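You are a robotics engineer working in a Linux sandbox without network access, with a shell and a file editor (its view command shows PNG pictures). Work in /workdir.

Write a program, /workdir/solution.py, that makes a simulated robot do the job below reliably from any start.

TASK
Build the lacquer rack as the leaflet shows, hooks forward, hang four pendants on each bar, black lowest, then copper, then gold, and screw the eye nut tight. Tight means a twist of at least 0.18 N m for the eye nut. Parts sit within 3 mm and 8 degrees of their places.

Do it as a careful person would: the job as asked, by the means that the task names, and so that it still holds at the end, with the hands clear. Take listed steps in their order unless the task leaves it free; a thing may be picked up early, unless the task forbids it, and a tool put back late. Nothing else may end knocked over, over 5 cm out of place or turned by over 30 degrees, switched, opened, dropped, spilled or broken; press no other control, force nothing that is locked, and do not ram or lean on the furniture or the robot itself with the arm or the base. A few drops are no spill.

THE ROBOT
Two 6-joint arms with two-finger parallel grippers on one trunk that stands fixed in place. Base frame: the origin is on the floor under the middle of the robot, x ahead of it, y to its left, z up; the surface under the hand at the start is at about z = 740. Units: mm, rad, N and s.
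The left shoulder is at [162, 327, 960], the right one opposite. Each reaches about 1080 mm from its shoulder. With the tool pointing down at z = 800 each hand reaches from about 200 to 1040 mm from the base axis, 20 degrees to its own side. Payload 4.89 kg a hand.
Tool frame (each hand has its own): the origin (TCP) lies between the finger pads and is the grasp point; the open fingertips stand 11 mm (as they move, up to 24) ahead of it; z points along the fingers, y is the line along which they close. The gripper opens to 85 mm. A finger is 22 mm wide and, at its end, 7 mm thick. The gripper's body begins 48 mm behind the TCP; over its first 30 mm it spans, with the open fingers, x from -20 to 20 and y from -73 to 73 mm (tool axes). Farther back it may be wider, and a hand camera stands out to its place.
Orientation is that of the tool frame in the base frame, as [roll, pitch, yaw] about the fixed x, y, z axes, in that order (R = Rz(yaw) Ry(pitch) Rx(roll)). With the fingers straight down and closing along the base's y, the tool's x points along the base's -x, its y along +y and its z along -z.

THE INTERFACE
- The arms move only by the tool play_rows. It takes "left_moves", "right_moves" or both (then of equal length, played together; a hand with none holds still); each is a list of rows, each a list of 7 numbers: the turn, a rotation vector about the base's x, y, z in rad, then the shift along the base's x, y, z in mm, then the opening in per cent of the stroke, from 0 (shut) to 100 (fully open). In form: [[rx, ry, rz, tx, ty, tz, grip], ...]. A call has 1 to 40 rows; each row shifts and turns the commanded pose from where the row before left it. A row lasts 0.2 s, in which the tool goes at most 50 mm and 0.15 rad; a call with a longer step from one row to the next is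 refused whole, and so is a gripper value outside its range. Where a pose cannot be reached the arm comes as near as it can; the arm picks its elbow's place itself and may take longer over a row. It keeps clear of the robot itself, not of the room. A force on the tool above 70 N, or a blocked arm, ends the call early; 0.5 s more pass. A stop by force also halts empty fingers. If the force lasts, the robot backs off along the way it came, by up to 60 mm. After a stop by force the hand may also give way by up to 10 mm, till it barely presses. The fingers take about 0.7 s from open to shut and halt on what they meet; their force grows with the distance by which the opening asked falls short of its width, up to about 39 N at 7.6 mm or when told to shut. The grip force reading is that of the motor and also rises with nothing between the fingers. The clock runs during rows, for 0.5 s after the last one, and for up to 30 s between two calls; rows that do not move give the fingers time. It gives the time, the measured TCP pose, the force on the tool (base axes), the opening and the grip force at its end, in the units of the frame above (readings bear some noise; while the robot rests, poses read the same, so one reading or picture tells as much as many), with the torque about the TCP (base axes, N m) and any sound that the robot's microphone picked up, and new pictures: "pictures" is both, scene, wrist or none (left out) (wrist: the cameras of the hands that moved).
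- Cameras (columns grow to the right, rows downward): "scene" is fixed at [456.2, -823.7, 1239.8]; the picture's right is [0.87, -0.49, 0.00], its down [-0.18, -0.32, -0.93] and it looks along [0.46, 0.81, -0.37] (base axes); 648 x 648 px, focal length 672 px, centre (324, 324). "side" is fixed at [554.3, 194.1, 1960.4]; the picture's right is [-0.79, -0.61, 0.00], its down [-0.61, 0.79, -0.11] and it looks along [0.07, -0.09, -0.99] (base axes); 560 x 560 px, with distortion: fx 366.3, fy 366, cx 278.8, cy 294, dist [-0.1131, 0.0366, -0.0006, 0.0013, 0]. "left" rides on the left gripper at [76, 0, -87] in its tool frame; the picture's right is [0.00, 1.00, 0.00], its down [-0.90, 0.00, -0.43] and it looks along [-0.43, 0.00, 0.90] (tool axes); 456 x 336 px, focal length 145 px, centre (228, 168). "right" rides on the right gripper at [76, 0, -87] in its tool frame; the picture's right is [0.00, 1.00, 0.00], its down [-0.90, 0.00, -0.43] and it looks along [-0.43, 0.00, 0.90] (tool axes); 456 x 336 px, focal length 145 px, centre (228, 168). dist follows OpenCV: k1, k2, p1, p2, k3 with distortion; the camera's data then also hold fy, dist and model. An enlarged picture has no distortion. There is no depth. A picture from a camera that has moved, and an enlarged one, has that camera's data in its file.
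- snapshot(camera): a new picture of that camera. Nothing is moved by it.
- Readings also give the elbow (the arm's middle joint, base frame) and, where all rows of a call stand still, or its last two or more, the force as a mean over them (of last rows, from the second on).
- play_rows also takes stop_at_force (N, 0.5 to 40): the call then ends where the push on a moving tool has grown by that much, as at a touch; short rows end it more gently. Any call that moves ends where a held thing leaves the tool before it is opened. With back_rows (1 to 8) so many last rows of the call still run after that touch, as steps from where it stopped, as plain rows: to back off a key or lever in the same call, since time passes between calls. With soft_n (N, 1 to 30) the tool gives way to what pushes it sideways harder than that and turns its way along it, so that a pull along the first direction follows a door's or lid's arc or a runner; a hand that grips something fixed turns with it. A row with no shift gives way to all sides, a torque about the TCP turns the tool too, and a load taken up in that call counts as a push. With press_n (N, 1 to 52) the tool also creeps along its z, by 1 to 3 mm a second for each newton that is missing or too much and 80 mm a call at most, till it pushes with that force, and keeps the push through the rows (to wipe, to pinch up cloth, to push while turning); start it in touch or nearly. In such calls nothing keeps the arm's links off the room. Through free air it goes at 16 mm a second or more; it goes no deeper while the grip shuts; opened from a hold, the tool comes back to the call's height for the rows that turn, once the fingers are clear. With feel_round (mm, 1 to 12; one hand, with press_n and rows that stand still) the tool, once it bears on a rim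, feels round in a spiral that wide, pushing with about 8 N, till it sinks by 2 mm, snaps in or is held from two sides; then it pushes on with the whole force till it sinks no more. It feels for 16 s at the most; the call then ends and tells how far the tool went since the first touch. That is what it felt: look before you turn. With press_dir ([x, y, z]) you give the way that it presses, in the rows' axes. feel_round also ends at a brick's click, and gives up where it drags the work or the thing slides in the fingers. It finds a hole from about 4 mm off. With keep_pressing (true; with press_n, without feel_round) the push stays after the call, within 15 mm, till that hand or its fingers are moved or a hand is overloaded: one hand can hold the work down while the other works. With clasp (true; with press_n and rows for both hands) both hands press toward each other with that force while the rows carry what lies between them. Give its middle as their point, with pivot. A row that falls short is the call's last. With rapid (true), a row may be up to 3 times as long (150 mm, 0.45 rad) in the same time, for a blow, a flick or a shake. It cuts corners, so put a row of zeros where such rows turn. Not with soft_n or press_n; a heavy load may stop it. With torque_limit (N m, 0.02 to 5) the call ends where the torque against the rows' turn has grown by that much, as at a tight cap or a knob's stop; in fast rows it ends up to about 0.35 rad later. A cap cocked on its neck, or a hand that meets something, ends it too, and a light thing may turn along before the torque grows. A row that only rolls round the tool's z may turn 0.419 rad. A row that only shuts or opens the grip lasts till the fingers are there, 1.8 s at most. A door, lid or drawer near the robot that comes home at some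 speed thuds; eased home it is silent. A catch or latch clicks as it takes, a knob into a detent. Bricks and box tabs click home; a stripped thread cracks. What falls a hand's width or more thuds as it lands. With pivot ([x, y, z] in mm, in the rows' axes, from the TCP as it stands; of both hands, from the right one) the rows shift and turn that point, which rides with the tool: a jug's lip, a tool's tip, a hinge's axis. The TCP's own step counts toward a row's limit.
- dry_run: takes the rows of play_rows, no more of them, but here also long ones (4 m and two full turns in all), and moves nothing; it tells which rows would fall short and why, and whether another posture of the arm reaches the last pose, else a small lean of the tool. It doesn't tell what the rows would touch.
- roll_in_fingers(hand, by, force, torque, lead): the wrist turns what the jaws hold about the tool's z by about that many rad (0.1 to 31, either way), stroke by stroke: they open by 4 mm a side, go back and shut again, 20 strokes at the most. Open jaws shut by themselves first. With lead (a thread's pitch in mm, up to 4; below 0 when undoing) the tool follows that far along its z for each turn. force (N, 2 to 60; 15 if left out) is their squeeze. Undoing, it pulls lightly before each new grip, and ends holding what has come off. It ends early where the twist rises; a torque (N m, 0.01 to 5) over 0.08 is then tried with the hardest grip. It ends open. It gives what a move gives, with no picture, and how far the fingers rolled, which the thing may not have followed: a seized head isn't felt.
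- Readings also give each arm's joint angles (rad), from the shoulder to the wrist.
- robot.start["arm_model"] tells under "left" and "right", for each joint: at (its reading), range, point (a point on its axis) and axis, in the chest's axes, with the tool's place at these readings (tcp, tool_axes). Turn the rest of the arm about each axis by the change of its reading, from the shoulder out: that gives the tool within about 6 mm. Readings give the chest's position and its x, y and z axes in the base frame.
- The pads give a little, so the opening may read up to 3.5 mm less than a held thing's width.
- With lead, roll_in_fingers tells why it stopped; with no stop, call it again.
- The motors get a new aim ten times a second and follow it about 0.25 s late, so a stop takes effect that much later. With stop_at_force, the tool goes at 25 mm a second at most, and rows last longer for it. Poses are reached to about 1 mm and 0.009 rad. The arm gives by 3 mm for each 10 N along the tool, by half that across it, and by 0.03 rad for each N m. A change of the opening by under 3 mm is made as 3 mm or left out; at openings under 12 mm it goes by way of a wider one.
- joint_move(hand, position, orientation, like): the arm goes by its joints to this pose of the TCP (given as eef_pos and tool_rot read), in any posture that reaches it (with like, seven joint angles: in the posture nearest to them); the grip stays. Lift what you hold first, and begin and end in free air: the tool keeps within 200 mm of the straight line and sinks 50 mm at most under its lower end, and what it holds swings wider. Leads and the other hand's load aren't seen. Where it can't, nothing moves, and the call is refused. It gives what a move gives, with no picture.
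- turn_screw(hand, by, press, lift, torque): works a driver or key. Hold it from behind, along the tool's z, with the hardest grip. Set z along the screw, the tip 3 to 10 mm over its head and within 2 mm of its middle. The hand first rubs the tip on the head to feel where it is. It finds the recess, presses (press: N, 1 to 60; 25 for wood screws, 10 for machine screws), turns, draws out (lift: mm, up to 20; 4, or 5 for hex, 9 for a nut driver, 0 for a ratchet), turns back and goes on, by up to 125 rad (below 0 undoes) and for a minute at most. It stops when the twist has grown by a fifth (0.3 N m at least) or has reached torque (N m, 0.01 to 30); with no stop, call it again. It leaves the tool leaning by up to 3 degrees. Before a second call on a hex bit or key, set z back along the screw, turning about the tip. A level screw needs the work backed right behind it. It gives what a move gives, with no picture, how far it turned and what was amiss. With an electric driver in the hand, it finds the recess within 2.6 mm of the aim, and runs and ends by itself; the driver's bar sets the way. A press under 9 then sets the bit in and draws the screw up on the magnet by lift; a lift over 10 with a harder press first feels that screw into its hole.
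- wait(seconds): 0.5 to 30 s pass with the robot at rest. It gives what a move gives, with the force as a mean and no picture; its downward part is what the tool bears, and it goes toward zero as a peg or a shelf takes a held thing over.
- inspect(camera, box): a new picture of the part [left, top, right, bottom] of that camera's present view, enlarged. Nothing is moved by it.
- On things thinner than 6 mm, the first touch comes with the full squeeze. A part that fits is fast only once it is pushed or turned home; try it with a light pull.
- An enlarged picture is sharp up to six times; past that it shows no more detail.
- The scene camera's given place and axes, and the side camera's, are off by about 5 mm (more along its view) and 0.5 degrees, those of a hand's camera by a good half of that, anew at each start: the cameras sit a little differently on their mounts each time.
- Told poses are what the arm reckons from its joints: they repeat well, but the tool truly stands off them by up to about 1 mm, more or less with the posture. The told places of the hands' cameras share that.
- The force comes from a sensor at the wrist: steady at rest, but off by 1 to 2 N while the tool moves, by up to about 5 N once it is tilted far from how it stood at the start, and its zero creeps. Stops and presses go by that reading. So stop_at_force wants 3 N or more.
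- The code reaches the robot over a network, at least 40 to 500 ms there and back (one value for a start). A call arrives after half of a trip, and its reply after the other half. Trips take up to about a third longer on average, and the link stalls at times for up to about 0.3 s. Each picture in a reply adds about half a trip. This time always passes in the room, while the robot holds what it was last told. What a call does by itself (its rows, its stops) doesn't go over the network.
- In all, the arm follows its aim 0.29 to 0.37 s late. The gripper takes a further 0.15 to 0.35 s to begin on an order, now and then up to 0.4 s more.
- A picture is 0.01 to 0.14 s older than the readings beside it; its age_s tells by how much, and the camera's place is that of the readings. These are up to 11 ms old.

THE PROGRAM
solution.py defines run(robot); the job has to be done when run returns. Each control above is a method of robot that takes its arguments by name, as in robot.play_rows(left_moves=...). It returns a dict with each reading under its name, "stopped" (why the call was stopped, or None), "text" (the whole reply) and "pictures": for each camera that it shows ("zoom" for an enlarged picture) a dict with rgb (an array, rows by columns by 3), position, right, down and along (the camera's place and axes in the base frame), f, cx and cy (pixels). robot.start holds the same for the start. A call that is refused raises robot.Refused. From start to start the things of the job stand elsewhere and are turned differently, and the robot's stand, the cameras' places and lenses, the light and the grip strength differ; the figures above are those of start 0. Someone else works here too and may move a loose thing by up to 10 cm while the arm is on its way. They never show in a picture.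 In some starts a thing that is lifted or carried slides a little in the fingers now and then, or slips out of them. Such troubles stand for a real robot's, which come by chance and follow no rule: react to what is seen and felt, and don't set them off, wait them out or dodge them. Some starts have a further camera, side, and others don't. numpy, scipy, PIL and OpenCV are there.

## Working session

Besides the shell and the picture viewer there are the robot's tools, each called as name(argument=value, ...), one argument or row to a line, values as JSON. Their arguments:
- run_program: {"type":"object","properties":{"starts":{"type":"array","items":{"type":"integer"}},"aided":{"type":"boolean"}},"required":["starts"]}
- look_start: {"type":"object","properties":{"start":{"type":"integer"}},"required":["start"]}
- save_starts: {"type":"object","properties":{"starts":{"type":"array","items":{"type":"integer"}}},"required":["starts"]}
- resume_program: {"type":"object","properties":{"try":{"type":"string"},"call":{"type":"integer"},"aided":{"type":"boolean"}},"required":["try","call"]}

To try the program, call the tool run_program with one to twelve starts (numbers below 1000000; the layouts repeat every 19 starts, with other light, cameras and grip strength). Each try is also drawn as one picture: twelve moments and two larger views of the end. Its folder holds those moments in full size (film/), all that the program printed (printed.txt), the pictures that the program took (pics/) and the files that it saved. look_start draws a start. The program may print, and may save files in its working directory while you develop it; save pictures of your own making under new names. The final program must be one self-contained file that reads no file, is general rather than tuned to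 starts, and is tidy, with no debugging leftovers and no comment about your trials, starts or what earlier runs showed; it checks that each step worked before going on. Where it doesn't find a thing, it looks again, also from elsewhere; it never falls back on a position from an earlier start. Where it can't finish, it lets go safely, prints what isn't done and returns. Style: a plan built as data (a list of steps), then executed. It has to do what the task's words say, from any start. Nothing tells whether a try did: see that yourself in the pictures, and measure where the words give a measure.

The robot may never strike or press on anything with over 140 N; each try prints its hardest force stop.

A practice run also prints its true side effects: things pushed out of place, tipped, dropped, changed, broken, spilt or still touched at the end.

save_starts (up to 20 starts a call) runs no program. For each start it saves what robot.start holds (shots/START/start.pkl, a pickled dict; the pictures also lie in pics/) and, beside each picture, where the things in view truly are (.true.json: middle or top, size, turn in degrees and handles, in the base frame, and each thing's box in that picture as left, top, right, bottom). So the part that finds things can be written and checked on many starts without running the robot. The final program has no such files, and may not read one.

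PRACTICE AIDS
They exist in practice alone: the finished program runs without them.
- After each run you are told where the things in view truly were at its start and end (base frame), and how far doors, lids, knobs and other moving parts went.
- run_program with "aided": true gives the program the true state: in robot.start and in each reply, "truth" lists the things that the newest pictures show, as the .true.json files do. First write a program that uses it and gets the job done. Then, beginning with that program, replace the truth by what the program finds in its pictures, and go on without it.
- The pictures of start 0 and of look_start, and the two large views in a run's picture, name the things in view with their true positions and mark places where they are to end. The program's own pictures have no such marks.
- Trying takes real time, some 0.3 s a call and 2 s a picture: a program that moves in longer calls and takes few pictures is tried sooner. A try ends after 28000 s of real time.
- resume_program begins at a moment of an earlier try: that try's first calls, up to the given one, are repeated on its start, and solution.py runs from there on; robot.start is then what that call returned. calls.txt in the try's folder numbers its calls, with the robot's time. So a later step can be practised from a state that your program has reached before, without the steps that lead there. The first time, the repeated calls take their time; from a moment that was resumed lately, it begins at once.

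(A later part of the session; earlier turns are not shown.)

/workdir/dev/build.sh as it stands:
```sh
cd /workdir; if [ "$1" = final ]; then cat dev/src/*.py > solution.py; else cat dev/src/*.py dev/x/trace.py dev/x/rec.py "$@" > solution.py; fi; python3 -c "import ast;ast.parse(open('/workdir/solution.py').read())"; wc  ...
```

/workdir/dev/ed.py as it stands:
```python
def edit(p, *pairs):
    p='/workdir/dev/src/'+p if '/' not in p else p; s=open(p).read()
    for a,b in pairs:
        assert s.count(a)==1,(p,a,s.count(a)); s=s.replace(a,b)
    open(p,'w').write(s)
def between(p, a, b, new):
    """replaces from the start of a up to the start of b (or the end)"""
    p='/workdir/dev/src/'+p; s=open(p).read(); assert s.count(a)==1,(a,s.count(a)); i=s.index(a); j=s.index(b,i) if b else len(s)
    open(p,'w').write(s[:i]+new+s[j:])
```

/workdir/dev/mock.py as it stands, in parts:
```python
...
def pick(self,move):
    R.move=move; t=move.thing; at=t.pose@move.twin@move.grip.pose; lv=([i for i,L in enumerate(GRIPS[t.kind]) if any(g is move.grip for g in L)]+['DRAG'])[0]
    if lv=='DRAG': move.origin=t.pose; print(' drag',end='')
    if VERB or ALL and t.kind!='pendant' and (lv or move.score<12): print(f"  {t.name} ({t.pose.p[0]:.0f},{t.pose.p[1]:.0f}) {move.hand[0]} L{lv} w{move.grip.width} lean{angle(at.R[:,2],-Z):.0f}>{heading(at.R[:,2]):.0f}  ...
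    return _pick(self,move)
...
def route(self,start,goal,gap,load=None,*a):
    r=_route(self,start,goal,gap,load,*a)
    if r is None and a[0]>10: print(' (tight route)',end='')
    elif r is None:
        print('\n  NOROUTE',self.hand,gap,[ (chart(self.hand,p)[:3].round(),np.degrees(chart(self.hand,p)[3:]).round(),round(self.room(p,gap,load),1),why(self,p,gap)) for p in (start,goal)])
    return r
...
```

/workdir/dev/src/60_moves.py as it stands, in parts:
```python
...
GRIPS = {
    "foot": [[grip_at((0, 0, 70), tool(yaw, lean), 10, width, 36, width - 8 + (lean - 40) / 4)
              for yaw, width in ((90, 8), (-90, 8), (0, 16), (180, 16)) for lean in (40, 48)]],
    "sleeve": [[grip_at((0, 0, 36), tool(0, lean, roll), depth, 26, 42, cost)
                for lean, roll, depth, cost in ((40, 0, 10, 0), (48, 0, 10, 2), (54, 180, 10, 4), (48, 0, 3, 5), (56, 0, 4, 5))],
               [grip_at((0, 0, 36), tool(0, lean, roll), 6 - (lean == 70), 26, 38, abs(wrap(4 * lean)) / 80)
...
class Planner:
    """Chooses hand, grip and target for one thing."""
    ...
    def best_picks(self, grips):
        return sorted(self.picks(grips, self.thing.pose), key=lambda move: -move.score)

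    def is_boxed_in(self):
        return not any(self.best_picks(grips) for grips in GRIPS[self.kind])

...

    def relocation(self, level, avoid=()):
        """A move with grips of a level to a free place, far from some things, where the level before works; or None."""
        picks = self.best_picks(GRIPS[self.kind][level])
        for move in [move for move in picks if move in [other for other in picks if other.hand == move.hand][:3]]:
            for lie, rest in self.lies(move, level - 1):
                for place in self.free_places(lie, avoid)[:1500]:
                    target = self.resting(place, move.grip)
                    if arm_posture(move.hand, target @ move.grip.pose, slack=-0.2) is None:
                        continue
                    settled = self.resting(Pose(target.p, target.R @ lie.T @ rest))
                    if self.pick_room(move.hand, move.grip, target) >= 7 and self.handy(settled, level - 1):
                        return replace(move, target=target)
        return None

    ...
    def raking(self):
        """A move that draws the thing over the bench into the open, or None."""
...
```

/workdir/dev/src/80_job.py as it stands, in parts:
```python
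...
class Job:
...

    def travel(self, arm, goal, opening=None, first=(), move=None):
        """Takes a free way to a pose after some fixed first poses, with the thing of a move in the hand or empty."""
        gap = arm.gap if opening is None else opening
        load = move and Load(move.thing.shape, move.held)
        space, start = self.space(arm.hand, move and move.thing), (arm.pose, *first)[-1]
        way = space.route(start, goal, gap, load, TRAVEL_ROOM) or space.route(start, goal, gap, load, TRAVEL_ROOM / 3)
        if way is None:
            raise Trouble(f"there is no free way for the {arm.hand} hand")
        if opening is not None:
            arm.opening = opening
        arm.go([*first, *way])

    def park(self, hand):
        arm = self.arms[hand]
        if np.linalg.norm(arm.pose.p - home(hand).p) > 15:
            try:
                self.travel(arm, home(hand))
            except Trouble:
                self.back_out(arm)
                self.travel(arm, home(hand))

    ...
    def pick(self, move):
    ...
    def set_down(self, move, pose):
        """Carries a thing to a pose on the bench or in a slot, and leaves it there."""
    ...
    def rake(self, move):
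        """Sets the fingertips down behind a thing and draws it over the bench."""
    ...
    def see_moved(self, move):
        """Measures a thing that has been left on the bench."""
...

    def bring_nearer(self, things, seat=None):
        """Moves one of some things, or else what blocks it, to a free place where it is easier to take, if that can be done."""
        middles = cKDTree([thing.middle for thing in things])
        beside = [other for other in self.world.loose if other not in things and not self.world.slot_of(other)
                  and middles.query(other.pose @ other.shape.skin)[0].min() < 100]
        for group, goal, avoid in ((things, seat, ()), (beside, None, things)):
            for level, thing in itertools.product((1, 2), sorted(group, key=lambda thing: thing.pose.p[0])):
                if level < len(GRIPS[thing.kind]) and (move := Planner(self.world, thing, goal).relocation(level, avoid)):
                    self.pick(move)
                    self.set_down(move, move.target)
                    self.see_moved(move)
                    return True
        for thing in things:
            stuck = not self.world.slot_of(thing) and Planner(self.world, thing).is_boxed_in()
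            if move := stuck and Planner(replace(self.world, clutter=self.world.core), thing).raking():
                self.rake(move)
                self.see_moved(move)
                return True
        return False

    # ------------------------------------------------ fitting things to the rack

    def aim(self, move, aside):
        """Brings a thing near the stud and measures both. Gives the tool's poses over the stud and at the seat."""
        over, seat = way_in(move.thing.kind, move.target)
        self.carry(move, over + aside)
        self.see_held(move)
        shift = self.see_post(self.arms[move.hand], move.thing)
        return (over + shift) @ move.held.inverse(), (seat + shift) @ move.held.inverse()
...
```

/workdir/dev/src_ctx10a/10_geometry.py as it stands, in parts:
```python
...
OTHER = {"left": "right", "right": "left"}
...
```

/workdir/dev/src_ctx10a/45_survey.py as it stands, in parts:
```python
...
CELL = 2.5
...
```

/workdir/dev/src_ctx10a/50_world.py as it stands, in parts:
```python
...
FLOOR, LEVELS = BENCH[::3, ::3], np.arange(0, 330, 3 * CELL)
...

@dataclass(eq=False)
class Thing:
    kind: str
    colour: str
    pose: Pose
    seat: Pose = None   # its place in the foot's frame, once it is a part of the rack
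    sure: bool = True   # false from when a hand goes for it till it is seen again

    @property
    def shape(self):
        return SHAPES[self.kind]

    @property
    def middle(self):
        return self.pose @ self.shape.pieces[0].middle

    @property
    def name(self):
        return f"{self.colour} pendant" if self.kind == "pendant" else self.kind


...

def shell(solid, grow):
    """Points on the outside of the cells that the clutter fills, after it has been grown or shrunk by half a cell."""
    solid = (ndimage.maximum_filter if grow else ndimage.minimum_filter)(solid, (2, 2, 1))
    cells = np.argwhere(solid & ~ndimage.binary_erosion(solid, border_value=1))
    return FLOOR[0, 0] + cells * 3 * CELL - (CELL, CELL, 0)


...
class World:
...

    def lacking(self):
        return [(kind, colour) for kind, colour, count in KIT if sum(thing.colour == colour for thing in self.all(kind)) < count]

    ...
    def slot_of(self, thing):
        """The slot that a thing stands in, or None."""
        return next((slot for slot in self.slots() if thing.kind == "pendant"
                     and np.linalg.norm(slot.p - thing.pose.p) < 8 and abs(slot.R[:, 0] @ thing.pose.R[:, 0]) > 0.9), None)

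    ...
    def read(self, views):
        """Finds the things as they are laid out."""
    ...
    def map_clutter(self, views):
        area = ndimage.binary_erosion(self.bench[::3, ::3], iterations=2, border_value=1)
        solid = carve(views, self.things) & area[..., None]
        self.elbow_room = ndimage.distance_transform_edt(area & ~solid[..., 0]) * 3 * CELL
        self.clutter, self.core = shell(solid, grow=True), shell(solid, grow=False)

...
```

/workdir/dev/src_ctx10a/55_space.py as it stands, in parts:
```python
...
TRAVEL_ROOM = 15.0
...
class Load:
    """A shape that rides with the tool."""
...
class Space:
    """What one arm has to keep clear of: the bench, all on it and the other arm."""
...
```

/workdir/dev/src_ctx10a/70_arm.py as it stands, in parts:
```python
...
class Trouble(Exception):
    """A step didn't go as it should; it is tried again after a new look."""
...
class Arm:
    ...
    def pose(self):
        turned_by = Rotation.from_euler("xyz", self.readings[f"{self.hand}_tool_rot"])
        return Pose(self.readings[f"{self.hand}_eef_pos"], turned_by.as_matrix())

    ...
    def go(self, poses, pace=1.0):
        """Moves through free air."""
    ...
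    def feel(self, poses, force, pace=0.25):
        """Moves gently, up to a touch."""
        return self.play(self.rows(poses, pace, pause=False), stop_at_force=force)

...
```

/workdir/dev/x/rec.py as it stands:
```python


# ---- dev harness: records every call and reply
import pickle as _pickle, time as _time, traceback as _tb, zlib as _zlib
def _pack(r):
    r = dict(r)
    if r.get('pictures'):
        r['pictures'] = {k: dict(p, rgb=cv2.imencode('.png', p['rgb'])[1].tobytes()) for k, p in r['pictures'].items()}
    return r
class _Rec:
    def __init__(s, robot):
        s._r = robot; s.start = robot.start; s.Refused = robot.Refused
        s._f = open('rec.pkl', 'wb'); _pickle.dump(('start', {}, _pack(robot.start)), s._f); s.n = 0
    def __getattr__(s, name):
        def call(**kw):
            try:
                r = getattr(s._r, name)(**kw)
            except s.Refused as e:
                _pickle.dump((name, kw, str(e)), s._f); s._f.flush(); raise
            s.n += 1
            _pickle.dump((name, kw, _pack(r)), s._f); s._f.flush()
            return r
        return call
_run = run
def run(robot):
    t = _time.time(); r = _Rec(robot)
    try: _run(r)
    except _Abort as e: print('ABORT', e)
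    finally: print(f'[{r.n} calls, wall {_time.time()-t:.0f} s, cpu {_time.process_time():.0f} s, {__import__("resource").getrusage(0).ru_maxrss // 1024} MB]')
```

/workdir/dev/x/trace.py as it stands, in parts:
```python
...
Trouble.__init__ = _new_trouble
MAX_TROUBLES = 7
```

```bash
cd /workdir; cat dev/mkworld.py; cat > /tmp/e3.py <<'EOF'
exec(open('/workdir/dev/ed.py').read())
between('50_world.py','def shell(solid, grow):','@dataclass(eq=False)\nclass World','''def shell(solid):
    """Points on the outside of some filled cells."""
    return FLOOR[0, 0] + np.argwhere(solid & ~ndimage.binary_erosion(solid, border_value=1)) * 3 * CELL


def pith(solid):
    """The filled cells without their outer two, though not without the middle of a thin thing."""
    depth = ndimage.distance_transform_edt(solid, sampling=(1, 1, 9))
    return solid & (depth >= np.minimum(ndimage.maximum_filter(depth, (3, 3, 1)), 3))


''')
edit('50_world.py',("self.clutter, self.core = shell(solid, grow=True), shell(solid, grow=False)","self.clutter, self.core = shell(ndimage.maximum_filter(solid, (2, 2, 1))) - (CELL, CELL, 0), shell(pith(solid)) + (CELL / 2, CELL / 2, 0) * np.zeros(3)"),
("    def lacking(self):",'''    @property
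    def pared(self):
        """The world with no more of the clutter than is surely there."""
        return replace(self, clutter=self.core)

    def lacking(self):'''))
EOF
sed -n '/^def carve/,/^def shell/p' dev/src/50_world.py | head -3
```

```text
exec(open('/workdir/dev/common.py').read())
for s in map(int,sys.argv[1:]):
    t=time.time(); V=cached(s); W=World(); W.read(V)
    print(s,W.lacking(),len(W.clutter),f'{time.time()-t:.0f}s',end='; ')
    pickle.dump(([(t.kind,t.colour,t.pose.p,t.pose.R) for t in W.things],W.clutter,W.elbow_room,W.core),open(f'/workdir/dev/cache/W{s}.pkl','wb'))
def carve(views, things):
    """Which cells of the space over the floor plan the clutter may fill.
```

```bash
cd /workdir; sed -i 's/, shell(pith(solid)) + (CELL \/ 2, CELL \/ 2, 0) \* np.zeros(3)"/, shell(pith(solid))"/' /tmp/e3.py; cat >> /tmp/e3.py <<'EOF'
edit('60_moves.py',('''    def relocation(self, level, avoid=()):
        """A move with grips of a level to a free place, far from some things, where the level before works; or None."""
        picks = self.best_picks(GRIPS[self.kind][level])
''','''    def relocation(self, level, avoid=(), snug=False):
        """A move with grips of a level to a free place, far from some things, where the level before works; or None.

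        A snug one may brush the clutter on its way to the thing."""
        picks = (Planner(self.world.pared, self.thing) if snug else self).best_picks(GRIPS[self.kind][level])
'''))
between('80_job.py','    def travel(self','    def park(self','''    def travel(self, arm, goal, opening=None, first=(), move=None):
        """Takes a free way to a pose after some fixed first poses, with the thing of a move in the hand or empty.

        Where the only way brushes the clutter, the hand feels its way along it."""
        gap = arm.gap if opening is None else opening
        load, start = move and Load(move.thing.shape, move.held), (arm.pose, *first)[-1]
        for world, margin in (self.world, TRAVEL_ROOM), (self.world, TRAVEL_ROOM / 3), (self.world.pared, TRAVEL_ROOM):
            space = Space(world, arm.hand, self.arms[OTHER[arm.hand]].pose, move and move.thing)
            if way := space.route(start, goal, gap, load, margin):
                break
        else:
            raise Trouble(f"there is no free way for the {arm.hand} hand")
        if opening is not None:
            arm.opening = opening
        if world is self.world:
            arm.go([*first, *way])
        elif arm.feel([*first, *way], 12):
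            raise Trouble(f"the {arm.hand} hand has met something")

''')
between('80_job.py','    def bring_nearer(self','    # ------------------------------------------------ fitting things','''    def bring_nearer(self, things, seat=None):
        """Moves one of some things, or else what blocks it, to a free place where it is easier to take, if that can be done."""
        middles = cKDTree([thing.middle for thing in things])
        beside = [other for other in self.world.loose if other not in things and not self.world.slot_of(other)
                  and middles.query(other.pose @ other.shape.skin)[0].min() < 100]
        for group, goal, avoid, snug in (things, seat, (), False), (beside, None, things, False), (things, seat, (), True):
            for level, thing in itertools.product((1, 2), sorted(group, key=lambda thing: thing.pose.p[0])):
                if level < len(GRIPS[thing.kind]) and (move := Planner(self.world, thing, goal).relocation(level, avoid, snug)):
                    self.pick(move)
                    self.set_down(move, move.target)
                    self.see_moved(move)
                    return True
        for thing in things:
            planner = Planner(self.world, thing)
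            if move := not self.world.slot_of(thing) and planner.is_boxed_in() and planner.raking():
                self.rake(move)
                self.see_moved(move)
                return True
        return False

''')
edit('/workdir/dev/mock.py',("if lv=='DRAG': move.origin=t.pose; print(' drag',end='')","if lv=='DRAG': move.origin=t.pose; print(' RAKE',end='')"),
("if r is None and a[0]>10: print(' (tight route)',end='')\n    elif r is None:","if r is None and (a[0]<10 or not getattr(route,'n',0)): route.n=getattr(route,'n',0)+1; print(' (tight route)' if a[0]>10 else ' (felt route)',end='')\n    elif r is not None: route.n=0\n    else:"))
EOF
python3 /tmp/e3.py; grep -n "shell" dev/src/*.py; export OMP_NUM_THREADS=1 OPENBLAS_NUM_THREADS=1; nproc; (python3 dev/mkworld.py 0 1 2 3 4 5 6 7 8 & python3 dev/mkworld.py 9 10 11 12 13 14 15 16 17 18; wait)
```

```text
dev/src/50_world.py:70:def shell(solid):
dev/src/50_world.py:199:        self.clutter, self.core = shell(ndimage.maximum_filter(solid, (2, 2, 1))) - (CELL, CELL, 0), shell(pith(solid))
1
0 [] 13141 20s; 1 [] 16597 19s; 2 [] 19047 17s; 3 [] 18246 18s; 4 [] 14530 17s; 5 [] 17276 18s; 6 [] 15081 19s; 7 [] 17112 21s; 8 [] 18018 21s; 9 [] 19518 18s; 10 [] 18172 17s; 11 [] 15415 18s; 12 [] 17147 19s; 13 [] 18532 17s; 14 [] 13387 17s; 15 [] 19340 17s; 16 [] 18538 19s; 17 [] 14851 21s; 18 [] 17092 18s; 
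```

```bash
cd /workdir; export OMP_NUM_THREADS=1 OPENBLAS_NUM_THREADS=1; timeout 300 python3 dev/mock.py 1 -a
```

```text
1: foot yaw -176 site [ 570. -120.]  bar (645,-157) r L1 w22 lean0>0 s12 -> (590,-450);  bar (986,-119) r L1 w5 lean35>-0 s7 -> (860,210);  sleeve (1002,-386) r L1 w26 lean20>0 s10 -> (830,-210);  nut (1110,-382) r L1 w26 lean43>13 s5 -> (770,-150); (tight route) (felt route) (tight route) (felt route)  bar (590,-450) r L0 w22 lean40>-99 s11;  bar (915,-149) r L0 w22 lean40>90 s10;  bar (860,210) l L0 w22 lean40>-0 s9;The rack is built.
   [205 calls, sim 925 s, cpu 31 s]
```

```bash
cd /workdir; export OMP_NUM_THREADS=1 OPENBLAS_NUM_THREADS=1; timeout 570 python3 dev/mock.py 5 10 11 13 15 16 17 18 -a
```

```text
5: foot yaw 180 site [520.  30.]  bar (571,81) l L1 w22 lean0>0 s12 -> (530,300);  bar (936,30) l L1 w5 lean35>-0 s6 -> (710,0);  nut (815,-255) r L2 wNone lean0>81 s10 -> (560,-240);  nut (560,-240) r L1 w26 lean43>81 s12 -> (560,-270);  bar (710,0) r L0 w22 lean40>150 s11;  bar (530,300) l L0 w22 lean40>36 s10;  bar (872,30) l L0 w22 lean40>-90 s10;The rack is built.
   [202 calls, sim 892 s, cpu 35 s]
10: foot yaw -180 site [ 568. -120.]  bar (569,-119) r L1 w22 lean0>0 s12 -> (560,-450);  nut (693,-176) r L1 w26 lean52>124 s3 -> (620,-330);  bar (986,-121) r L1 w5 lean25>0 s4 -> (470,-510);  bar (560,-450) r L0 w22 lean40>97 s11;  bar (923,-121) r L0 w22 lean40>90 s10;  bar (470,-510) r L0 w22 lean40>90 s9;The rack is built.
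   [197 calls, sim 872 s, cpu 31 s]
11: foot yaw -176 site [570. -21.]  bar (578,-101) r L1 w22 lean0>0 s12 -> (560,-330);  bar (982,-3) r L1 w5 lean35>-1 s7 -> (740,-30);  nut (1006,-301) r L2 wNone lean25>-10 s5 -> (950,-90);  nut (950,-90) l L1 w26 lean43>-70 s8 -> (800,0);  sleeve (887,247) l L0 w26 lean40>75 s10;  bar (560,-330) r L0 w22 lean40>-119 s11;  bar (891,-28) l L0 w22 lean40>-101 s8;The rack is built.
   [205 calls, sim 885 s, cpu 24 s]
13: foot yaw -178 site [ 570. -120.]  bar (570,-183) r L1 w22 lean0>0 s12 -> (560,-420);  sleeve (613,48) l L1 w26 lean0>0 s12 -> (590,90);  bar (896,-141) r L1 w22 lean0>0 s12 -> (860,-120);  bar (977,-135) r L1 w5 lean35>2 s7 -> (560,-570);  nut (706,-220) r L2 wNone lean0>-169 s12 -> (710,-180);  nut (710,-180) r L1 w26 lean43>71 s9 -> (740,-180);  bar (860,-120) r L0 w22 lean40>-65 s11;  bar (560,-420) r L0 w22 lean40>-61 s11;  bar (560,-570) r L0 w22 lean40>-28 s8;The rack is built.
   [223 calls, sim 935 s, cpu 33 s]
15: foot yaw 178 site [521. -70.]  bar (535,-114) r L1 w22 lean0>0 s12 -> (500,-390);  bar (839,-34) r L1 w22 lean0>0 s6 -> (770,-90);  bar (903,-16) r L1 w5 lean35>-0 s7 -> (530,210);  nut (946,-341) r L2 wNone lean0>71 s12 -> (860,-150);  nut (860,-150) r L1 w26 lean43>-49 s12 -> (860,-150);  bar (530,210) l L0 w22 lean40>30 s11;  bar (770,-90) l L0 w22 lean40>-119 s11;  sleeve (915,-223) r L0 w26 lean40>-30 s10;  bar (500,-390) r L0 w22 lean40>81 s10;The rack is built.
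   [209 calls, sim 893 s, cpu 31 s]
16: foot yaw 175 site [500. -20.]  bar (491,-65) r L1 w22 lean0>0 s12 -> (440,-330);  bar (885,-20) r L1 w5 lean35>-0 s6 -> (680,-30);  nut (544,-223) r L2 wNone lean0>75 s12 -> (500,-240);  nut (500,-240) r L1 w26 lean43>105 s12 -> (500,-240);  bar (822,-20) r L0 w22 lean40>90 s11;  bar (440,-330) r L0 w22 lean40>-61 s9;The rack is built.
   [205 calls, sim 890 s, cpu 33 s]
17: foot yaw -176 site [569.  80.]  bar (624,107) l L1 w22 lean0>0 s12 -> (590,-240);  bar (985,80) l L1 w5 lean35>-0 s7 -> (500,-240);  nut (844,-61) r L2 wNone lean0>116 s6 -> (800,0);  nut (800,0) l L1 w26 lean43>-94 s12 -> (800,0);  bar (590,-240) r L0 w22 lean40>78 s11;  bar (500,-240) r L0 w22 lean40>90 s10;  sleeve (962,-150) r L0 w26 lean40>-45 s11;  bar (908,108) l L0 w22 lean40>-91 s11;The rack is built.
   [206 calls, sim 899 s, cpu 32 s]
18: foot yaw -174 site [520.  30.]  nut (539,-160) r L1 w26 lean43>-100 s12 -> (530,-180);  bar (547,42) r L1 w22 lean0>0 s11 -> (500,-330);  nut (530,-180) r L1 w26 lean0>0 s12 -> (530,-180);  bar (730,360) l L1 w22 lean0>0 s12 -> (620,360);  bar (936,30) l L1 w5 lean35>-0 s7 -> (770,30);  bar (770,30) l L0 w22 lean40>-120 s12;  bar (500,-330) r L0 w22 lean40>-75 s10;  bar (620,360) l L0 w22 lean40>18 s8;The rack is built.
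   [211 calls, sim 899 s, cpu 31 s]
```

```bash
cd /workdir; sed -i 's/^MAX_TROUBLES = 7/MAX_TROUBLES = 10/' dev/x/trace.py; bash dev/build.sh
```

```text
2266 solution.py
```

run_program(
  starts=[20,24,29,30,32,34,35,36,37],
)

```text
start 20: the program ran to its end; ended at 906 s after 325 calls; force stops 0; side effects: none; picture: runs/025_start20/film.png
truly, at the start (base frame, mm): rack foot middle [802.0, -78.0, 859.0], turned -87.0 degrees; spacer sleeve middle [664.0, 66.0, 767.0], turned 180.0 degrees; hook bar middle [633.0, -156.0, 748.0], turned -99.0 degrees; black fan pendant middle [705.0, 85.0, 770.0], turned -90.0 degrees; black fan pendant middle [741.0, -325.0, 770.0], turned -90.0 degrees; black fan pendant middle [813.0, 85.0, 770.0], turned -90.0 degrees; black fan pendant middle [849.0, -325.0, 770.0], turned -90.0 degrees; spacer sleeve middle [685.0, 169.0, 767.0], turned 82.0 degrees; hook bar middle [903.0, -150.0, 748.0], turned -89.0 degrees; copper fan pendant middle [705.0, -325.0, 770.0], turned -90.0 degrees; copper fan pendant middle [777.0, 85.0, 770.0], turned -90.0 degrees; copper fan pendant middle [813.0, -325.0, 770.0], turned -90.0 degrees; copper fan pendant middle [885.0, 85.0, 770.0], turned -90.0 degrees; spacer sleeve middle [1002.0, -386.0, 767.0], turned -94.0 degrees; hook bar middle [974.0, -120.0, 748.0], turned -90.0 degrees; gold fan pendant middle [741.0, 85.0, 770.0], turned -90.0 degrees
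truly, at the end (base frame, mm): rack foot middle [544.0, -124.0, 859.0], turned -87.0 degrees; spacer sleeve middle [569.0, -122.0, 783.0], turned 93.0 degrees; hook bar middle [558.0, -123.0, 818.0], turned -87.0 degrees; black fan pendant middle [548.0, -86.0, 800.0], turned -87.0 degrees; black fan pendant middle [552.0, -160.0, 800.0], turned -87.0 degrees; black fan pendant middle [544.0, -11.0, 800.0], turned -87.0 degrees; black fan pendant middle [557.0, -235.0, 800.0], turned -87.0 degrees; spacer sleeve middle [570.0, -122.0, 923.0], turned -5.0 degrees; hook bar middle [558.0, -123.0, 888.0], turned -87.0 degrees; copper fan pendant middle [552.0, -160.0, 870.0], turned -87.0 degrees; copper fan pendant middle [548.0, -86.0, 870.0], turned -87.0 degrees; copper fan pendant middle [557.0, -236.0, 870.0], turned -87.0 degrees; copper fan pendant middle [544.0, -11.0, 870.0], turned -87.0 degrees; spacer sleeve middle [570.0, -122.0, 853.0], turned 179.0 degrees; hook bar middle [558.0, -123.0, 958.0], turned -87.0 degrees; gold fan pendant middle [548.0, -86.0, 939.0], turned -87.0 degrees
The rack is built.
[325 calls, wall 1683 s, cpu 98 s, 272 MB]

start 24: the program ran to its end; ended at 981 s after 333 calls; force stops 0; side effects: none; picture: runs/025_start24/film.png
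truly, at the start (base frame, mm): rack foot middle [755.0, 30.0, 859.0], turned -90.0 degrees; spacer sleeve middle [760.0, 154.0, 767.0], turned -113.0 degrees; hook bar middle [563.0, 74.0, 748.0], turned -54.0 degrees; black fan pendant middle [655.0, 235.0, 770.0], turned -90.0 degrees; black fan pendant middle [691.0, -175.0, 770.0], turned -90.0 degrees; black fan pendant middle [763.0, 235.0, 770.0], turned -90.0 degrees; black fan pendant middle [799.0, -175.0, 770.0], turned -90.0 degrees; spacer sleeve middle [794.0, 331.0, 767.0], turned -136.0 degrees; hook bar middle [861.0, 30.0, 748.0], turned -90.0 degrees; copper fan pendant middle [655.0, -175.0, 770.0], turned -90.0 degrees; copper fan pendant middle [727.0, 235.0, 770.0], turned -90.0 degrees; copper fan pendant middle [763.0, -175.0, 770.0], turned -90.0 degrees; copper fan pendant middle [835.0, 235.0, 770.0], turned -90.0 degrees; spacer sleeve middle [699.0, -103.0, 767.0], turned 139.0 degrees; hook bar middle [924.0, 30.0, 748.0], turned -90.0 degrees; gold fan pendant middle [691.0, 235.0, 770.0], turned -90.0 degrees
truly, at the end (base frame, mm): rack foot middle [494.0, 31.0, 859.0], turned -90.0 degrees; spacer sleeve middle [519.0, 30.0, 853.0], turned 142.0 degrees; hook bar middle [508.0, 30.0, 958.0], turned -90.0 degrees; black fan pendant middle [499.0, 68.0, 800.0], turned -89.0 degrees; black fan pendant middle [500.0, -7.0, 800.0], turned -89.0 degrees; black fan pendant middle [499.0, 142.0, 800.0], turned -89.0 degrees; black fan pendant middle [501.0, -82.0, 800.0], turned -89.0 degrees; spacer sleeve middle [519.0, 31.0, 923.0], turned 134.0 degrees; hook bar middle [508.0, 30.0, 818.0], turned -89.0 degrees; copper fan pendant middle [500.0, -7.0, 870.0], turned -90.0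 degrees; copper fan pendant middle [500.0, 68.0, 870.0], turned -90.0 degrees; copper fan pendant middle [500.0, -82.0, 870.0], turned -90.0 degrees; copper fan pendant middle [499.0, 143.0, 870.0], turned -90.0 degrees; spacer sleeve middle [519.0, 31.0, 783.0], turned -27.0 degrees; hook bar middle [508.0, 30.0, 888.0], turned -90.0 degrees; gold fan pendant middle [500.0, 67.0, 939.0], turned -90.0 degrees
The rack is built.
[333 calls, wall 1867 s, cpu 122 s, 277 MB]

start 29: the program ran to its end; ended at 990 s after 354 calls; force stops 0; side effects: none; picture: runs/025_start29/film.png
truly, at the start (base frame, mm): rack foot middle [805.0, -120.0, 859.0], turned -90.0 degrees; spacer sleeve middle [713.0, 174.0, 767.0], turned -174.0 degrees; hook bar middle [561.0, -125.0, 748.0], turned -52.0 degrees; black fan pendant middle [705.0, 85.0, 770.0], turned -90.0 degrees; black fan pendant middle [741.0, -325.0, 770.0], turned -90.0 degrees; black fan pendant middle [813.0, 85.0, 770.0], turned -90.0 degrees; black fan pendant middle [849.0, -325.0, 770.0], turned -90.0 degrees; spacer sleeve middle [703.0, 3.0, 767.0], turned -19.0 degrees; hook bar middle [911.0, -120.0, 748.0], turned -90.0 degrees; copper fan pendant middle [705.0, -325.0, 770.0], turned -90.0 degrees; copper fan pendant middle [777.0, 85.0, 770.0], turned -90.0 degrees; copper fan pendant middle [813.0, -325.0, 770.0], turned -90.0 degrees; copper fan pendant middle [885.0, 85.0, 770.0], turned -90.0 degrees; spacer sleeve middle [828.0, -234.0, 767.0], turned -164.0 degrees; hook bar middle [974.0, -120.0, 748.0], turned -90.0 degrees; gold fan pendant middle [741.0, 85.0, 770.0], turned -90.0 degrees
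truly, at the end (base frame, mm): rack foot middle [549.0, -124.0, 859.0], turned -91.0 degrees; spacer sleeve middle [574.0, -125.0, 923.0], turned 96.0 degrees; hook bar middle [562.0, -124.0, 888.0], turned -91.0 degrees; black fan pendant middle [555.0, -86.0, 800.0], turned -91.0 degrees; black fan pendant middle [554.0, -161.0, 800.0], turned -91.0 degrees; black fan pendant middle [556.0, -12.0, 800.0], turned -91.0 degrees; black fan pendant middle [553.0, -237.0, 800.0], turned -91.0 degrees; spacer sleeve middle [573.0, -125.0, 783.0], turned -108.0 degrees; hook bar middle [562.0, -124.0, 958.0], turned -91.0 degrees; copper fan pendant middle [554.0, -162.0, 870.0], turned -91.0 degrees; copper fan pendant middle [555.0, -86.0, 870.0], turned -91.0 degrees; copper fan pendant middle [553.0, -237.0, 870.0], turned -91.0 degrees; copper fan pendant middle [556.0, -11.0, 870.0], turned -91.0 degrees; spacer sleeve middle [574.0, -125.0, 853.0], turned 105.0 degrees; hook bar middle [562.0, -124.0, 818.0], turned -91.0 degrees; gold fan pendant middle [555.0, -86.0, 939.0], turned -91.0 degrees
clear the foot's way: stopped in row 10 (right hand): the held thing left the tool; the commanded pose is now the measured one
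The rack is built.
[354 calls, wall 1848 s, cpu 123 s, 294 MB]

start 30: the program ran to its end; ended at 1469 s after 516 calls; force stops 0; side effects: none; picture: runs/025_start30/film.png
truly, at the start (base frame, mm): rack foot middle [753.0, -57.0, 859.0], turned -86.0 degrees; spacer sleeve middle [989.0, 272.0, 767.0], turned 148.0 degrees; hook bar middle [569.0, -95.0, 748.0], turned -119.0 degrees; black fan pendant middle [705.0, 185.0, 770.0], turned -90.0 degrees; black fan pendant middle [741.0, -225.0, 770.0], turned -90.0 degrees; black fan pendant middle [813.0, 185.0, 770.0], turned -90.0 degrees; black fan pendant middle [849.0, -225.0, 770.0], turned -90.0 degrees; spacer sleeve middle [887.0, 248.0, 767.0], turned 104.0 degrees; hook bar middle [880.0, -24.0, 748.0], turned -101.0 degrees; copper fan pendant middle [705.0, -225.0, 770.0], turned -90.0 degrees; copper fan pendant middle [777.0, 185.0, 770.0], turned -90.0 degrees; copper fan pendant middle [813.0, -225.0, 770.0], turned -90.0 degrees; copper fan pendant middle [885.0, 185.0, 770.0], turned -90.0 degrees; spacer sleeve middle [942.0, -282.0, 767.0], turned 11.0 degrees; hook bar middle [970.0, -2.0, 748.0], turned -91.0 degrees; gold fan pendant middle [741.0, 185.0, 770.0], turned -90.0 degrees
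truly, at the end (base frame, mm): rack foot middle [547.0, -28.0, 859.0], turned -86.0 degrees; spacer sleeve middle [572.0, -26.0, 923.0], turned 18.0 degrees; hook bar middle [560.0, -27.0, 888.0], turned -86.0 degrees; black fan pendant middle [549.0, 10.0, 800.0], turned -85.0 degrees; black fan pendant middle [556.0, -65.0, 800.0], turned -85.0 degrees; black fan pendant middle [543.0, 84.0, 800.0], turned -85.0 degrees; black fan pendant middle [562.0, -141.0, 800.0], turned -85.0 degrees; spacer sleeve middle [571.0, -26.0, 853.0], turned -58.0 degrees; hook bar middle [561.0, -27.0, 958.0], turned -86.0 degrees; copper fan pendant middle [555.0, -65.0, 870.0], turned -86.0 degrees; copper fan pendant middle [550.0, 10.0, 870.0], turned -86.0 degrees; copper fan pendant middle [561.0, -139.0, 869.0], turned -86.0 degrees; copper fan pendant middle [544.0, 84.0, 870.0], turned -86.0 degrees; spacer sleeve middle [572.0, -27.0, 783.0], turned 106.0 degrees; hook bar middle [560.0, -27.0, 818.0], turned -85.0 degrees; gold fan pendant middle [550.0, 9.0, 940.0], turned -86.0 degrees
lay the far parts within reach: the fingers missed the nut
lay the far parts within reach: the fingers missed the nut
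lay the far parts within reach: the fingers missed the nut
lay the far parts within reach: the fingers missed the nut
The rack is built.
[516 calls, wall 2543 s, cpu 284 s, 295 MB]

start 32: the program ran to its end; ended at 3697 s after 1059 calls; force stops 0; side effects: none; picture: runs/025_start32/film.png
truly, at the start (base frame, mm): rack foot middle [774.0, -104.0, 859.0], turned -87.0 degrees; spacer sleeve middle [612.0, 49.0, 767.0], turned -153.0 degrees; hook bar middle [560.0, -189.0, 748.0], turned -61.0 degrees; black fan pendant middle [705.0, 85.0, 770.0], turned -90.0 degrees; black fan pendant middle [741.0, -325.0, 770.0], turned -90.0 degrees; black fan pendant middle [813.0, 85.0, 770.0], turned -90.0 degrees; black fan pendant middle [849.0, -325.0, 770.0], turned -90.0 degrees; spacer sleeve middle [733.0, 185.0, 767.0], turned -139.0 degrees; hook bar middle [884.0, -140.0, 748.0], turned -95.0 degrees; copper fan pendant middle [705.0, -325.0, 770.0], turned -90.0 degrees; copper fan pendant middle [777.0, 85.0, 770.0], turned -90.0 degrees; copper fan pendant middle [813.0, -325.0, 770.0], turned -90.0 degrees; copper fan pendant middle [885.0, 85.0, 770.0], turned -90.0 degrees; spacer sleeve middle [810.0, -243.0, 767.0], turned -20.0 degrees; hook bar middle [965.0, -135.0, 748.0], turned -89.0 degrees; gold fan pendant middle [741.0, 85.0, 770.0], turned -90.0 degrees
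truly, at the end (base frame, mm): rack foot middle [545.0, -122.0, 859.0], turned -88.0 degrees; spacer sleeve middle [570.0, -122.0, 783.0], turned 119.0 degrees; hook bar middle [558.0, -122.0, 888.0], turned -88.0 degrees; black fan pendant middle [549.0, -85.0, 800.0], turned -88.0 degrees; black fan pendant middle [552.0, -160.0, 800.0], turned -88.0 degrees; black fan pendant middle [547.0, -10.0, 800.0], turned -88.0 degrees; black fan pendant middle [555.0, -235.0, 800.0], turned -88.0 degrees; spacer sleeve middle [570.0, -122.0, 923.0], turned 135.0 degrees; hook bar middle [558.0, -122.0, 818.0], turned -88.0 degrees; copper fan pendant middle [552.0, -160.0, 870.0], turned -88.0 degrees; copper fan pendant middle [549.0, -84.0, 870.0], turned -88.0 degrees; copper fan pendant middle [555.0, -235.0, 870.0], turned -88.0 degrees; copper fan pendant middle [546.0, -10.0, 870.0], turned -88.0 degrees; spacer sleeve middle [569.0, -121.0, 853.0], turned -124.0 degrees; hook bar middle [609.0, 533.0, 759.0], turned -59.0 degrees; gold fan pendant middle [741.0, 85.0, 770.0], turned -90.0 degrees
clear the foot's way: the fingers missed the bar
lay the far parts within reach: the bar didn't stay where it was put
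bar 2: stopped in row 6 (right hand): the held thing left the tool; the commanded pose is now the measured one
bar 3: no loose bar is in sight
bar 3: no loose bar is in sight
lay the far parts within reach: the fingers missed the bar
bar 3: no loose bar is in sight
bar 3: no loose bar is in sight
bar 3: no loose bar is in sight
bar 3: no loose bar is in sight
ABORT too many troubles: no loose bar is in sight
[1059 calls, wall 4497 s, cpu 989 s, 322 MB]

start 34: the program ran to its end; ended at 1077 s after 342 calls; force stops 0; side effects: none; picture: runs/025_start34/film.png
truly, at the start (base frame, mm): rack foot middle [721.0, -82.0, 859.0], turned -92.0 degrees; spacer sleeve middle [733.0, 36.0, 767.0], turned -18.0 degrees; hook bar middle [526.0, -107.0, 748.0], turned -129.0 degrees; black fan pendant middle [655.0, 135.0, 770.0], turned -90.0 degrees; black fan pendant middle [691.0, -275.0, 770.0], turned -90.0 degrees; black fan pendant middle [763.0, 135.0, 770.0], turned -90.0 degrees; black fan pendant middle [799.0, -275.0, 770.0], turned -90.0 degrees; spacer sleeve middle [813.0, 221.0, 767.0], turned 101.0 degrees; hook bar middle [828.0, -34.0, 748.0], turned -89.0 degrees; copper fan pendant middle [655.0, -275.0, 770.0], turned -90.0 degrees; copper fan pendant middle [727.0, 135.0, 770.0], turned -90.0 degrees; copper fan pendant middle [763.0, -275.0, 770.0], turned -90.0 degrees; copper fan pendant middle [835.0, 135.0, 770.0], turned -90.0 degrees; spacer sleeve middle [915.0, -223.0, 767.0], turned 175.0 degrees; hook bar middle [891.0, -16.0, 748.0], turned -90.0 degrees; gold fan pendant middle [691.0, 135.0, 770.0], turned -90.0 degrees
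truly, at the end (base frame, mm): rack foot middle [496.0, -73.0, 859.0], turned -92.0 degrees; spacer sleeve middle [522.0, -75.0, 783.0], turned -110.0 degrees; hook bar middle [510.0, -74.0, 888.0], turned -93.0 degrees; black fan pendant middle [504.0, -36.0, 800.0], turned -93.0 degrees; black fan pendant middle [501.0, -111.0, 800.0], turned -93.0 degrees; black fan pendant middle [508.0, 39.0, 800.0], turned -93.0 degrees; black fan pendant middle [497.0, -186.0, 800.0], turned -93.0 degrees; spacer sleeve middle [521.0, -74.0, 853.0], turned 9.0 degrees; hook bar middle [510.0, -74.0, 818.0], turned -93.0 degrees; copper fan pendant middle [501.0, -111.0, 870.0], turned -93.0 degrees; copper fan pendant middle [504.0, -36.0, 870.0], turned -93.0 degrees; copper fan pendant middle [497.0, -186.0, 869.0], turned -93.0 degrees; copper fan pendant middle [508.0, 39.0, 870.0], turned -93.0 degrees; spacer sleeve middle [521.0, -74.0, 923.0], turned -82.0 degrees; hook bar middle [510.0, -74.0, 958.0], turned -93.0 degrees; gold fan pendant middle [504.0, -36.0, 939.0], turned -93.0 degrees
The rack is built.
[342 calls, wall 1955 s, cpu 115 s, 278 MB]

start 35: the program ran to its end; ended at 905 s after 332 calls; force stops 0; side effects: none; picture: runs/025_start35/film.png
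truly, at the start (base frame, mm): rack foot middle [708.0, -14.0, 859.0], turned -95.0 degrees; spacer sleeve middle [612.0, 93.0, 767.0], turned 48.0 degrees; hook bar middle [497.0, -55.0, 748.0], turned 149.0 degrees; black fan pendant middle [605.0, 185.0, 770.0], turned -90.0 degrees; black fan pendant middle [641.0, -225.0, 770.0], turned -90.0 degrees; black fan pendant middle [713.0, 185.0, 770.0], turned -90.0 degrees; black fan pendant middle [749.0, -225.0, 770.0], turned -90.0 degrees; spacer sleeve middle [739.0, 303.0, 767.0], turned 142.0 degrees; hook bar middle [811.0, -20.0, 748.0], turned -90.0 degrees; copper fan pendant middle [605.0, -225.0, 770.0], turned -90.0 degrees; copper fan pendant middle [677.0, 185.0, 770.0], turned -90.0 degrees; copper fan pendant middle [713.0, -225.0, 770.0], turned -90.0 degrees; copper fan pendant middle [785.0, 185.0, 770.0], turned -90.0 degrees; spacer sleeve middle [694.0, -164.0, 767.0], turned -28.0 degrees; hook bar middle [874.0, -20.0, 748.0], turned -90.0 degrees; gold fan pendant middle [641.0, 185.0, 770.0], turned -90.0 degrees
truly, at the end (base frame, mm): rack foot middle [477.0, -17.0, 859.0], turned -95.0 degrees; spacer sleeve middle [502.0, -20.0, 783.0], turned -47.0 degrees; hook bar middle [490.0, -19.0, 958.0], turned -95.0 degrees; black fan pendant middle [486.0, 19.0, 800.0], turned -95.0 degrees; black fan pendant middle [479.0, -55.0, 800.0], turned -95.0 degrees; black fan pendant middle [492.0, 93.0, 800.0], turned -95.0 degrees; black fan pendant middle [472.0, -130.0, 800.0], turned -95.0 degrees; spacer sleeve middle [501.0, -20.0, 923.0], turned -133.0 degrees; hook bar middle [490.0, -19.0, 888.0], turned -96.0 degrees; copper fan pendant middle [479.0, -55.0, 870.0], turned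 -96.0 degrees; copper fan pendant middle [486.0, 20.0, 870.0], turned -96.0 degrees; copper fan pendant middle [472.0, -130.0, 870.0], turned -96.0 degrees; copper fan pendant middle [494.0, 95.0, 870.0], turned -96.0 degrees; spacer sleeve middle [501.0, -19.0, 853.0], turned 161.0 degrees; hook bar middle [490.0, -19.0, 818.0], turned -95.0 degrees; gold fan pendant middle [486.0, 20.0, 939.0], turned -95.0 degrees
The rack is built.
[332 calls, wall 1700 s, cpu 121 s, 272 MB]

start 36: the program ran to its end; ended at 1335 s after 485 calls; force stops 0; side effects: none; picture: runs/025_start36/film.png
truly, at the start (base frame, mm): rack foot middle [782.0, 71.0, 859.0], turned -86.0 degrees; spacer sleeve middle [824.0, 214.0, 767.0], turned 116.0 degrees; hook bar middle [613.0, 110.0, 748.0], turned -102.0 degrees; black fan pendant middle [705.0, 285.0, 770.0], turned -90.0 degrees; black fan pendant middle [741.0, -125.0, 770.0], turned -90.0 degrees; black fan pendant middle [813.0, 285.0, 770.0], turned -90.0 degrees; black fan pendant middle [849.0, -125.0, 770.0], turned -90.0 degrees; spacer sleeve middle [655.0, 378.0, 767.0], turned 94.0 degrees; hook bar middle [897.0, 108.0, 748.0], turned -91.0 degrees; copper fan pendant middle [705.0, -125.0, 770.0], turned -90.0 degrees; copper fan pendant middle [777.0, 285.0, 770.0], turned -90.0 degrees; copper fan pendant middle [813.0, -125.0, 770.0], turned -90.0 degrees; copper fan pendant middle [885.0, 285.0, 770.0], turned -90.0 degrees; spacer sleeve middle [963.0, -151.0, 767.0], turned -120.0 degrees; hook bar middle [974.0, 80.0, 748.0], turned -90.0 degrees; gold fan pendant middle [741.0, 285.0, 770.0], turned -90.0 degrees
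truly, at the end (base frame, mm): rack foot middle [550.0, 81.0, 859.0], turned -86.0 degrees; spacer sleeve middle [575.0, 83.0, 783.0], turned -44.0 degrees; hook bar middle [563.0, 82.0, 888.0], turned -86.0 degrees; black fan pendant middle [553.0, 119.0, 800.0], turned -86.0 degrees; black fan pendant middle [558.0, 43.0, 800.0], turned -86.0 degrees; black fan pendant middle [548.0, 194.0, 800.0], turned -86.0 degrees; black fan pendant middle [564.0, -31.0, 800.0], turned -86.0 degrees; spacer sleeve middle [575.0, 83.0, 853.0], turned -22.0 degrees; hook bar middle [563.0, 82.0, 818.0], turned -86.0 degrees; copper fan pendant middle [558.0, 43.0, 870.0], turned -86.0 degrees; copper fan pendant middle [553.0, 119.0, 870.0], turned -86.0 degrees; copper fan pendant middle [564.0, -31.0, 869.0], turned -86.0 degrees; copper fan pendant middle [548.0, 194.0, 870.0], turned -86.0 degrees; spacer sleeve middle [575.0, 82.0, 923.0], turned -41.0 degrees; hook bar middle [564.0, 82.0, 958.0], turned -86.0 degrees; gold fan pendant middle [553.0, 119.0, 940.0], turned -86.0 degrees
bar 1: something is in the way at the bar
bar 2: stopped in row 8 (right hand): the held thing left the tool; the commanded pose is now the measured one
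copper pendant 3: stopped in row 5 (left hand): the held thing left the tool; the commanded pose is now the measured one
The rack is built.
[485 calls, wall 2296 s, cpu 201 s, 306 MB]

start 37: the program ran to its end; ended at 1597 s after 514 calls; force stops 0; side effects: none; picture: runs/025_start37/film.png
truly, at the start (base frame, mm): rack foot middle [733.0, 76.0, 859.0], turned -84.0 degrees; spacer sleeve middle [935.0, 361.0, 767.0], turned 13.0 degrees; hook bar middle [536.0, 45.0, 748.0], turned -105.0 degrees; black fan pendant middle [655.0, 235.0, 770.0], turned -90.0 degrees; black fan pendant middle [691.0, -175.0, 770.0], turned -90.0 degrees; black fan pendant middle [763.0, 235.0, 770.0], turned -90.0 degrees; black fan pendant middle [799.0, -175.0, 770.0], turned -90.0 degrees; spacer sleeve middle [857.0, -43.0, 767.0], turned -143.0 degrees; hook bar middle [728.0, 349.0, 748.0], turned -12.0 degrees; copper fan pendant middle [655.0, -175.0, 770.0], turned -90.0 degrees; copper fan pendant middle [727.0, 235.0, 770.0], turned -90.0 degrees; copper fan pendant middle [763.0, -175.0, 770.0], turned -90.0 degrees; copper fan pendant middle [835.0, 235.0, 770.0], turned -90.0 degrees; spacer sleeve middle [787.0, -82.0, 767.0], turned 132.0 degrees; hook bar middle [924.0, 30.0, 748.0], turned -90.0 degrees; gold fan pendant middle [691.0, 235.0, 770.0], turned -90.0 degrees
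truly, at the end (base frame, mm): rack foot middle [499.0, 30.0, 859.0], turned -84.0 degrees; spacer sleeve middle [523.0, 33.0, 923.0], turned -130.0 degrees; hook bar middle [512.0, 31.0, 888.0], turned -84.0 degrees; black fan pendant middle [501.0, 67.0, 800.0], turned -84.0 degrees; black fan pendant middle [509.0, -7.0, 800.0], turned -84.0 degrees; black fan pendant middle [492.0, 142.0, 800.0], turned -84.0 degrees; black fan pendant middle [517.0, -82.0, 800.0], turned -84.0 degrees; spacer sleeve middle [523.0, 33.0, 853.0], turned 135.0 degrees; hook bar middle [513.0, 31.0, 958.0], turned -84.0 degrees; copper fan pendant middle [509.0, -7.0, 870.0], turned -84.0 degrees; copper fan pendant middle [501.0, 68.0, 870.0], turned -84.0 degrees; copper fan pendant middle [516.0, -82.0, 870.0], turned -84.0 degrees; copper fan pendant middle [494.0, 143.0, 870.0], turned -84.0 degrees; spacer sleeve middle [524.0, 32.0, 783.0], turned -130.0 degrees; hook bar middle [513.0, 31.0, 818.0], turned -84.0 degrees; gold fan pendant middle [501.0, 68.0, 939.0], turned -84.0 degrees
clear the foot's way: stopped in row 10 (right hand): the held thing left the tool; the commanded pose is now the measured one
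black pendant 3: stopped in row 4 (left hand): the held thing left the tool; the commanded pose is now the measured one
copper pendant 1: stopped in row 4 (left hand): the held thing left the tool; the commanded pose is now the measured one
copper pendant 2: stopped in row 5 (right hand): the held thing left the tool; the commanded pose is now the measured one
The rack is built.
[514 calls, wall 2583 s, cpu 215 s, 303 MB]
```

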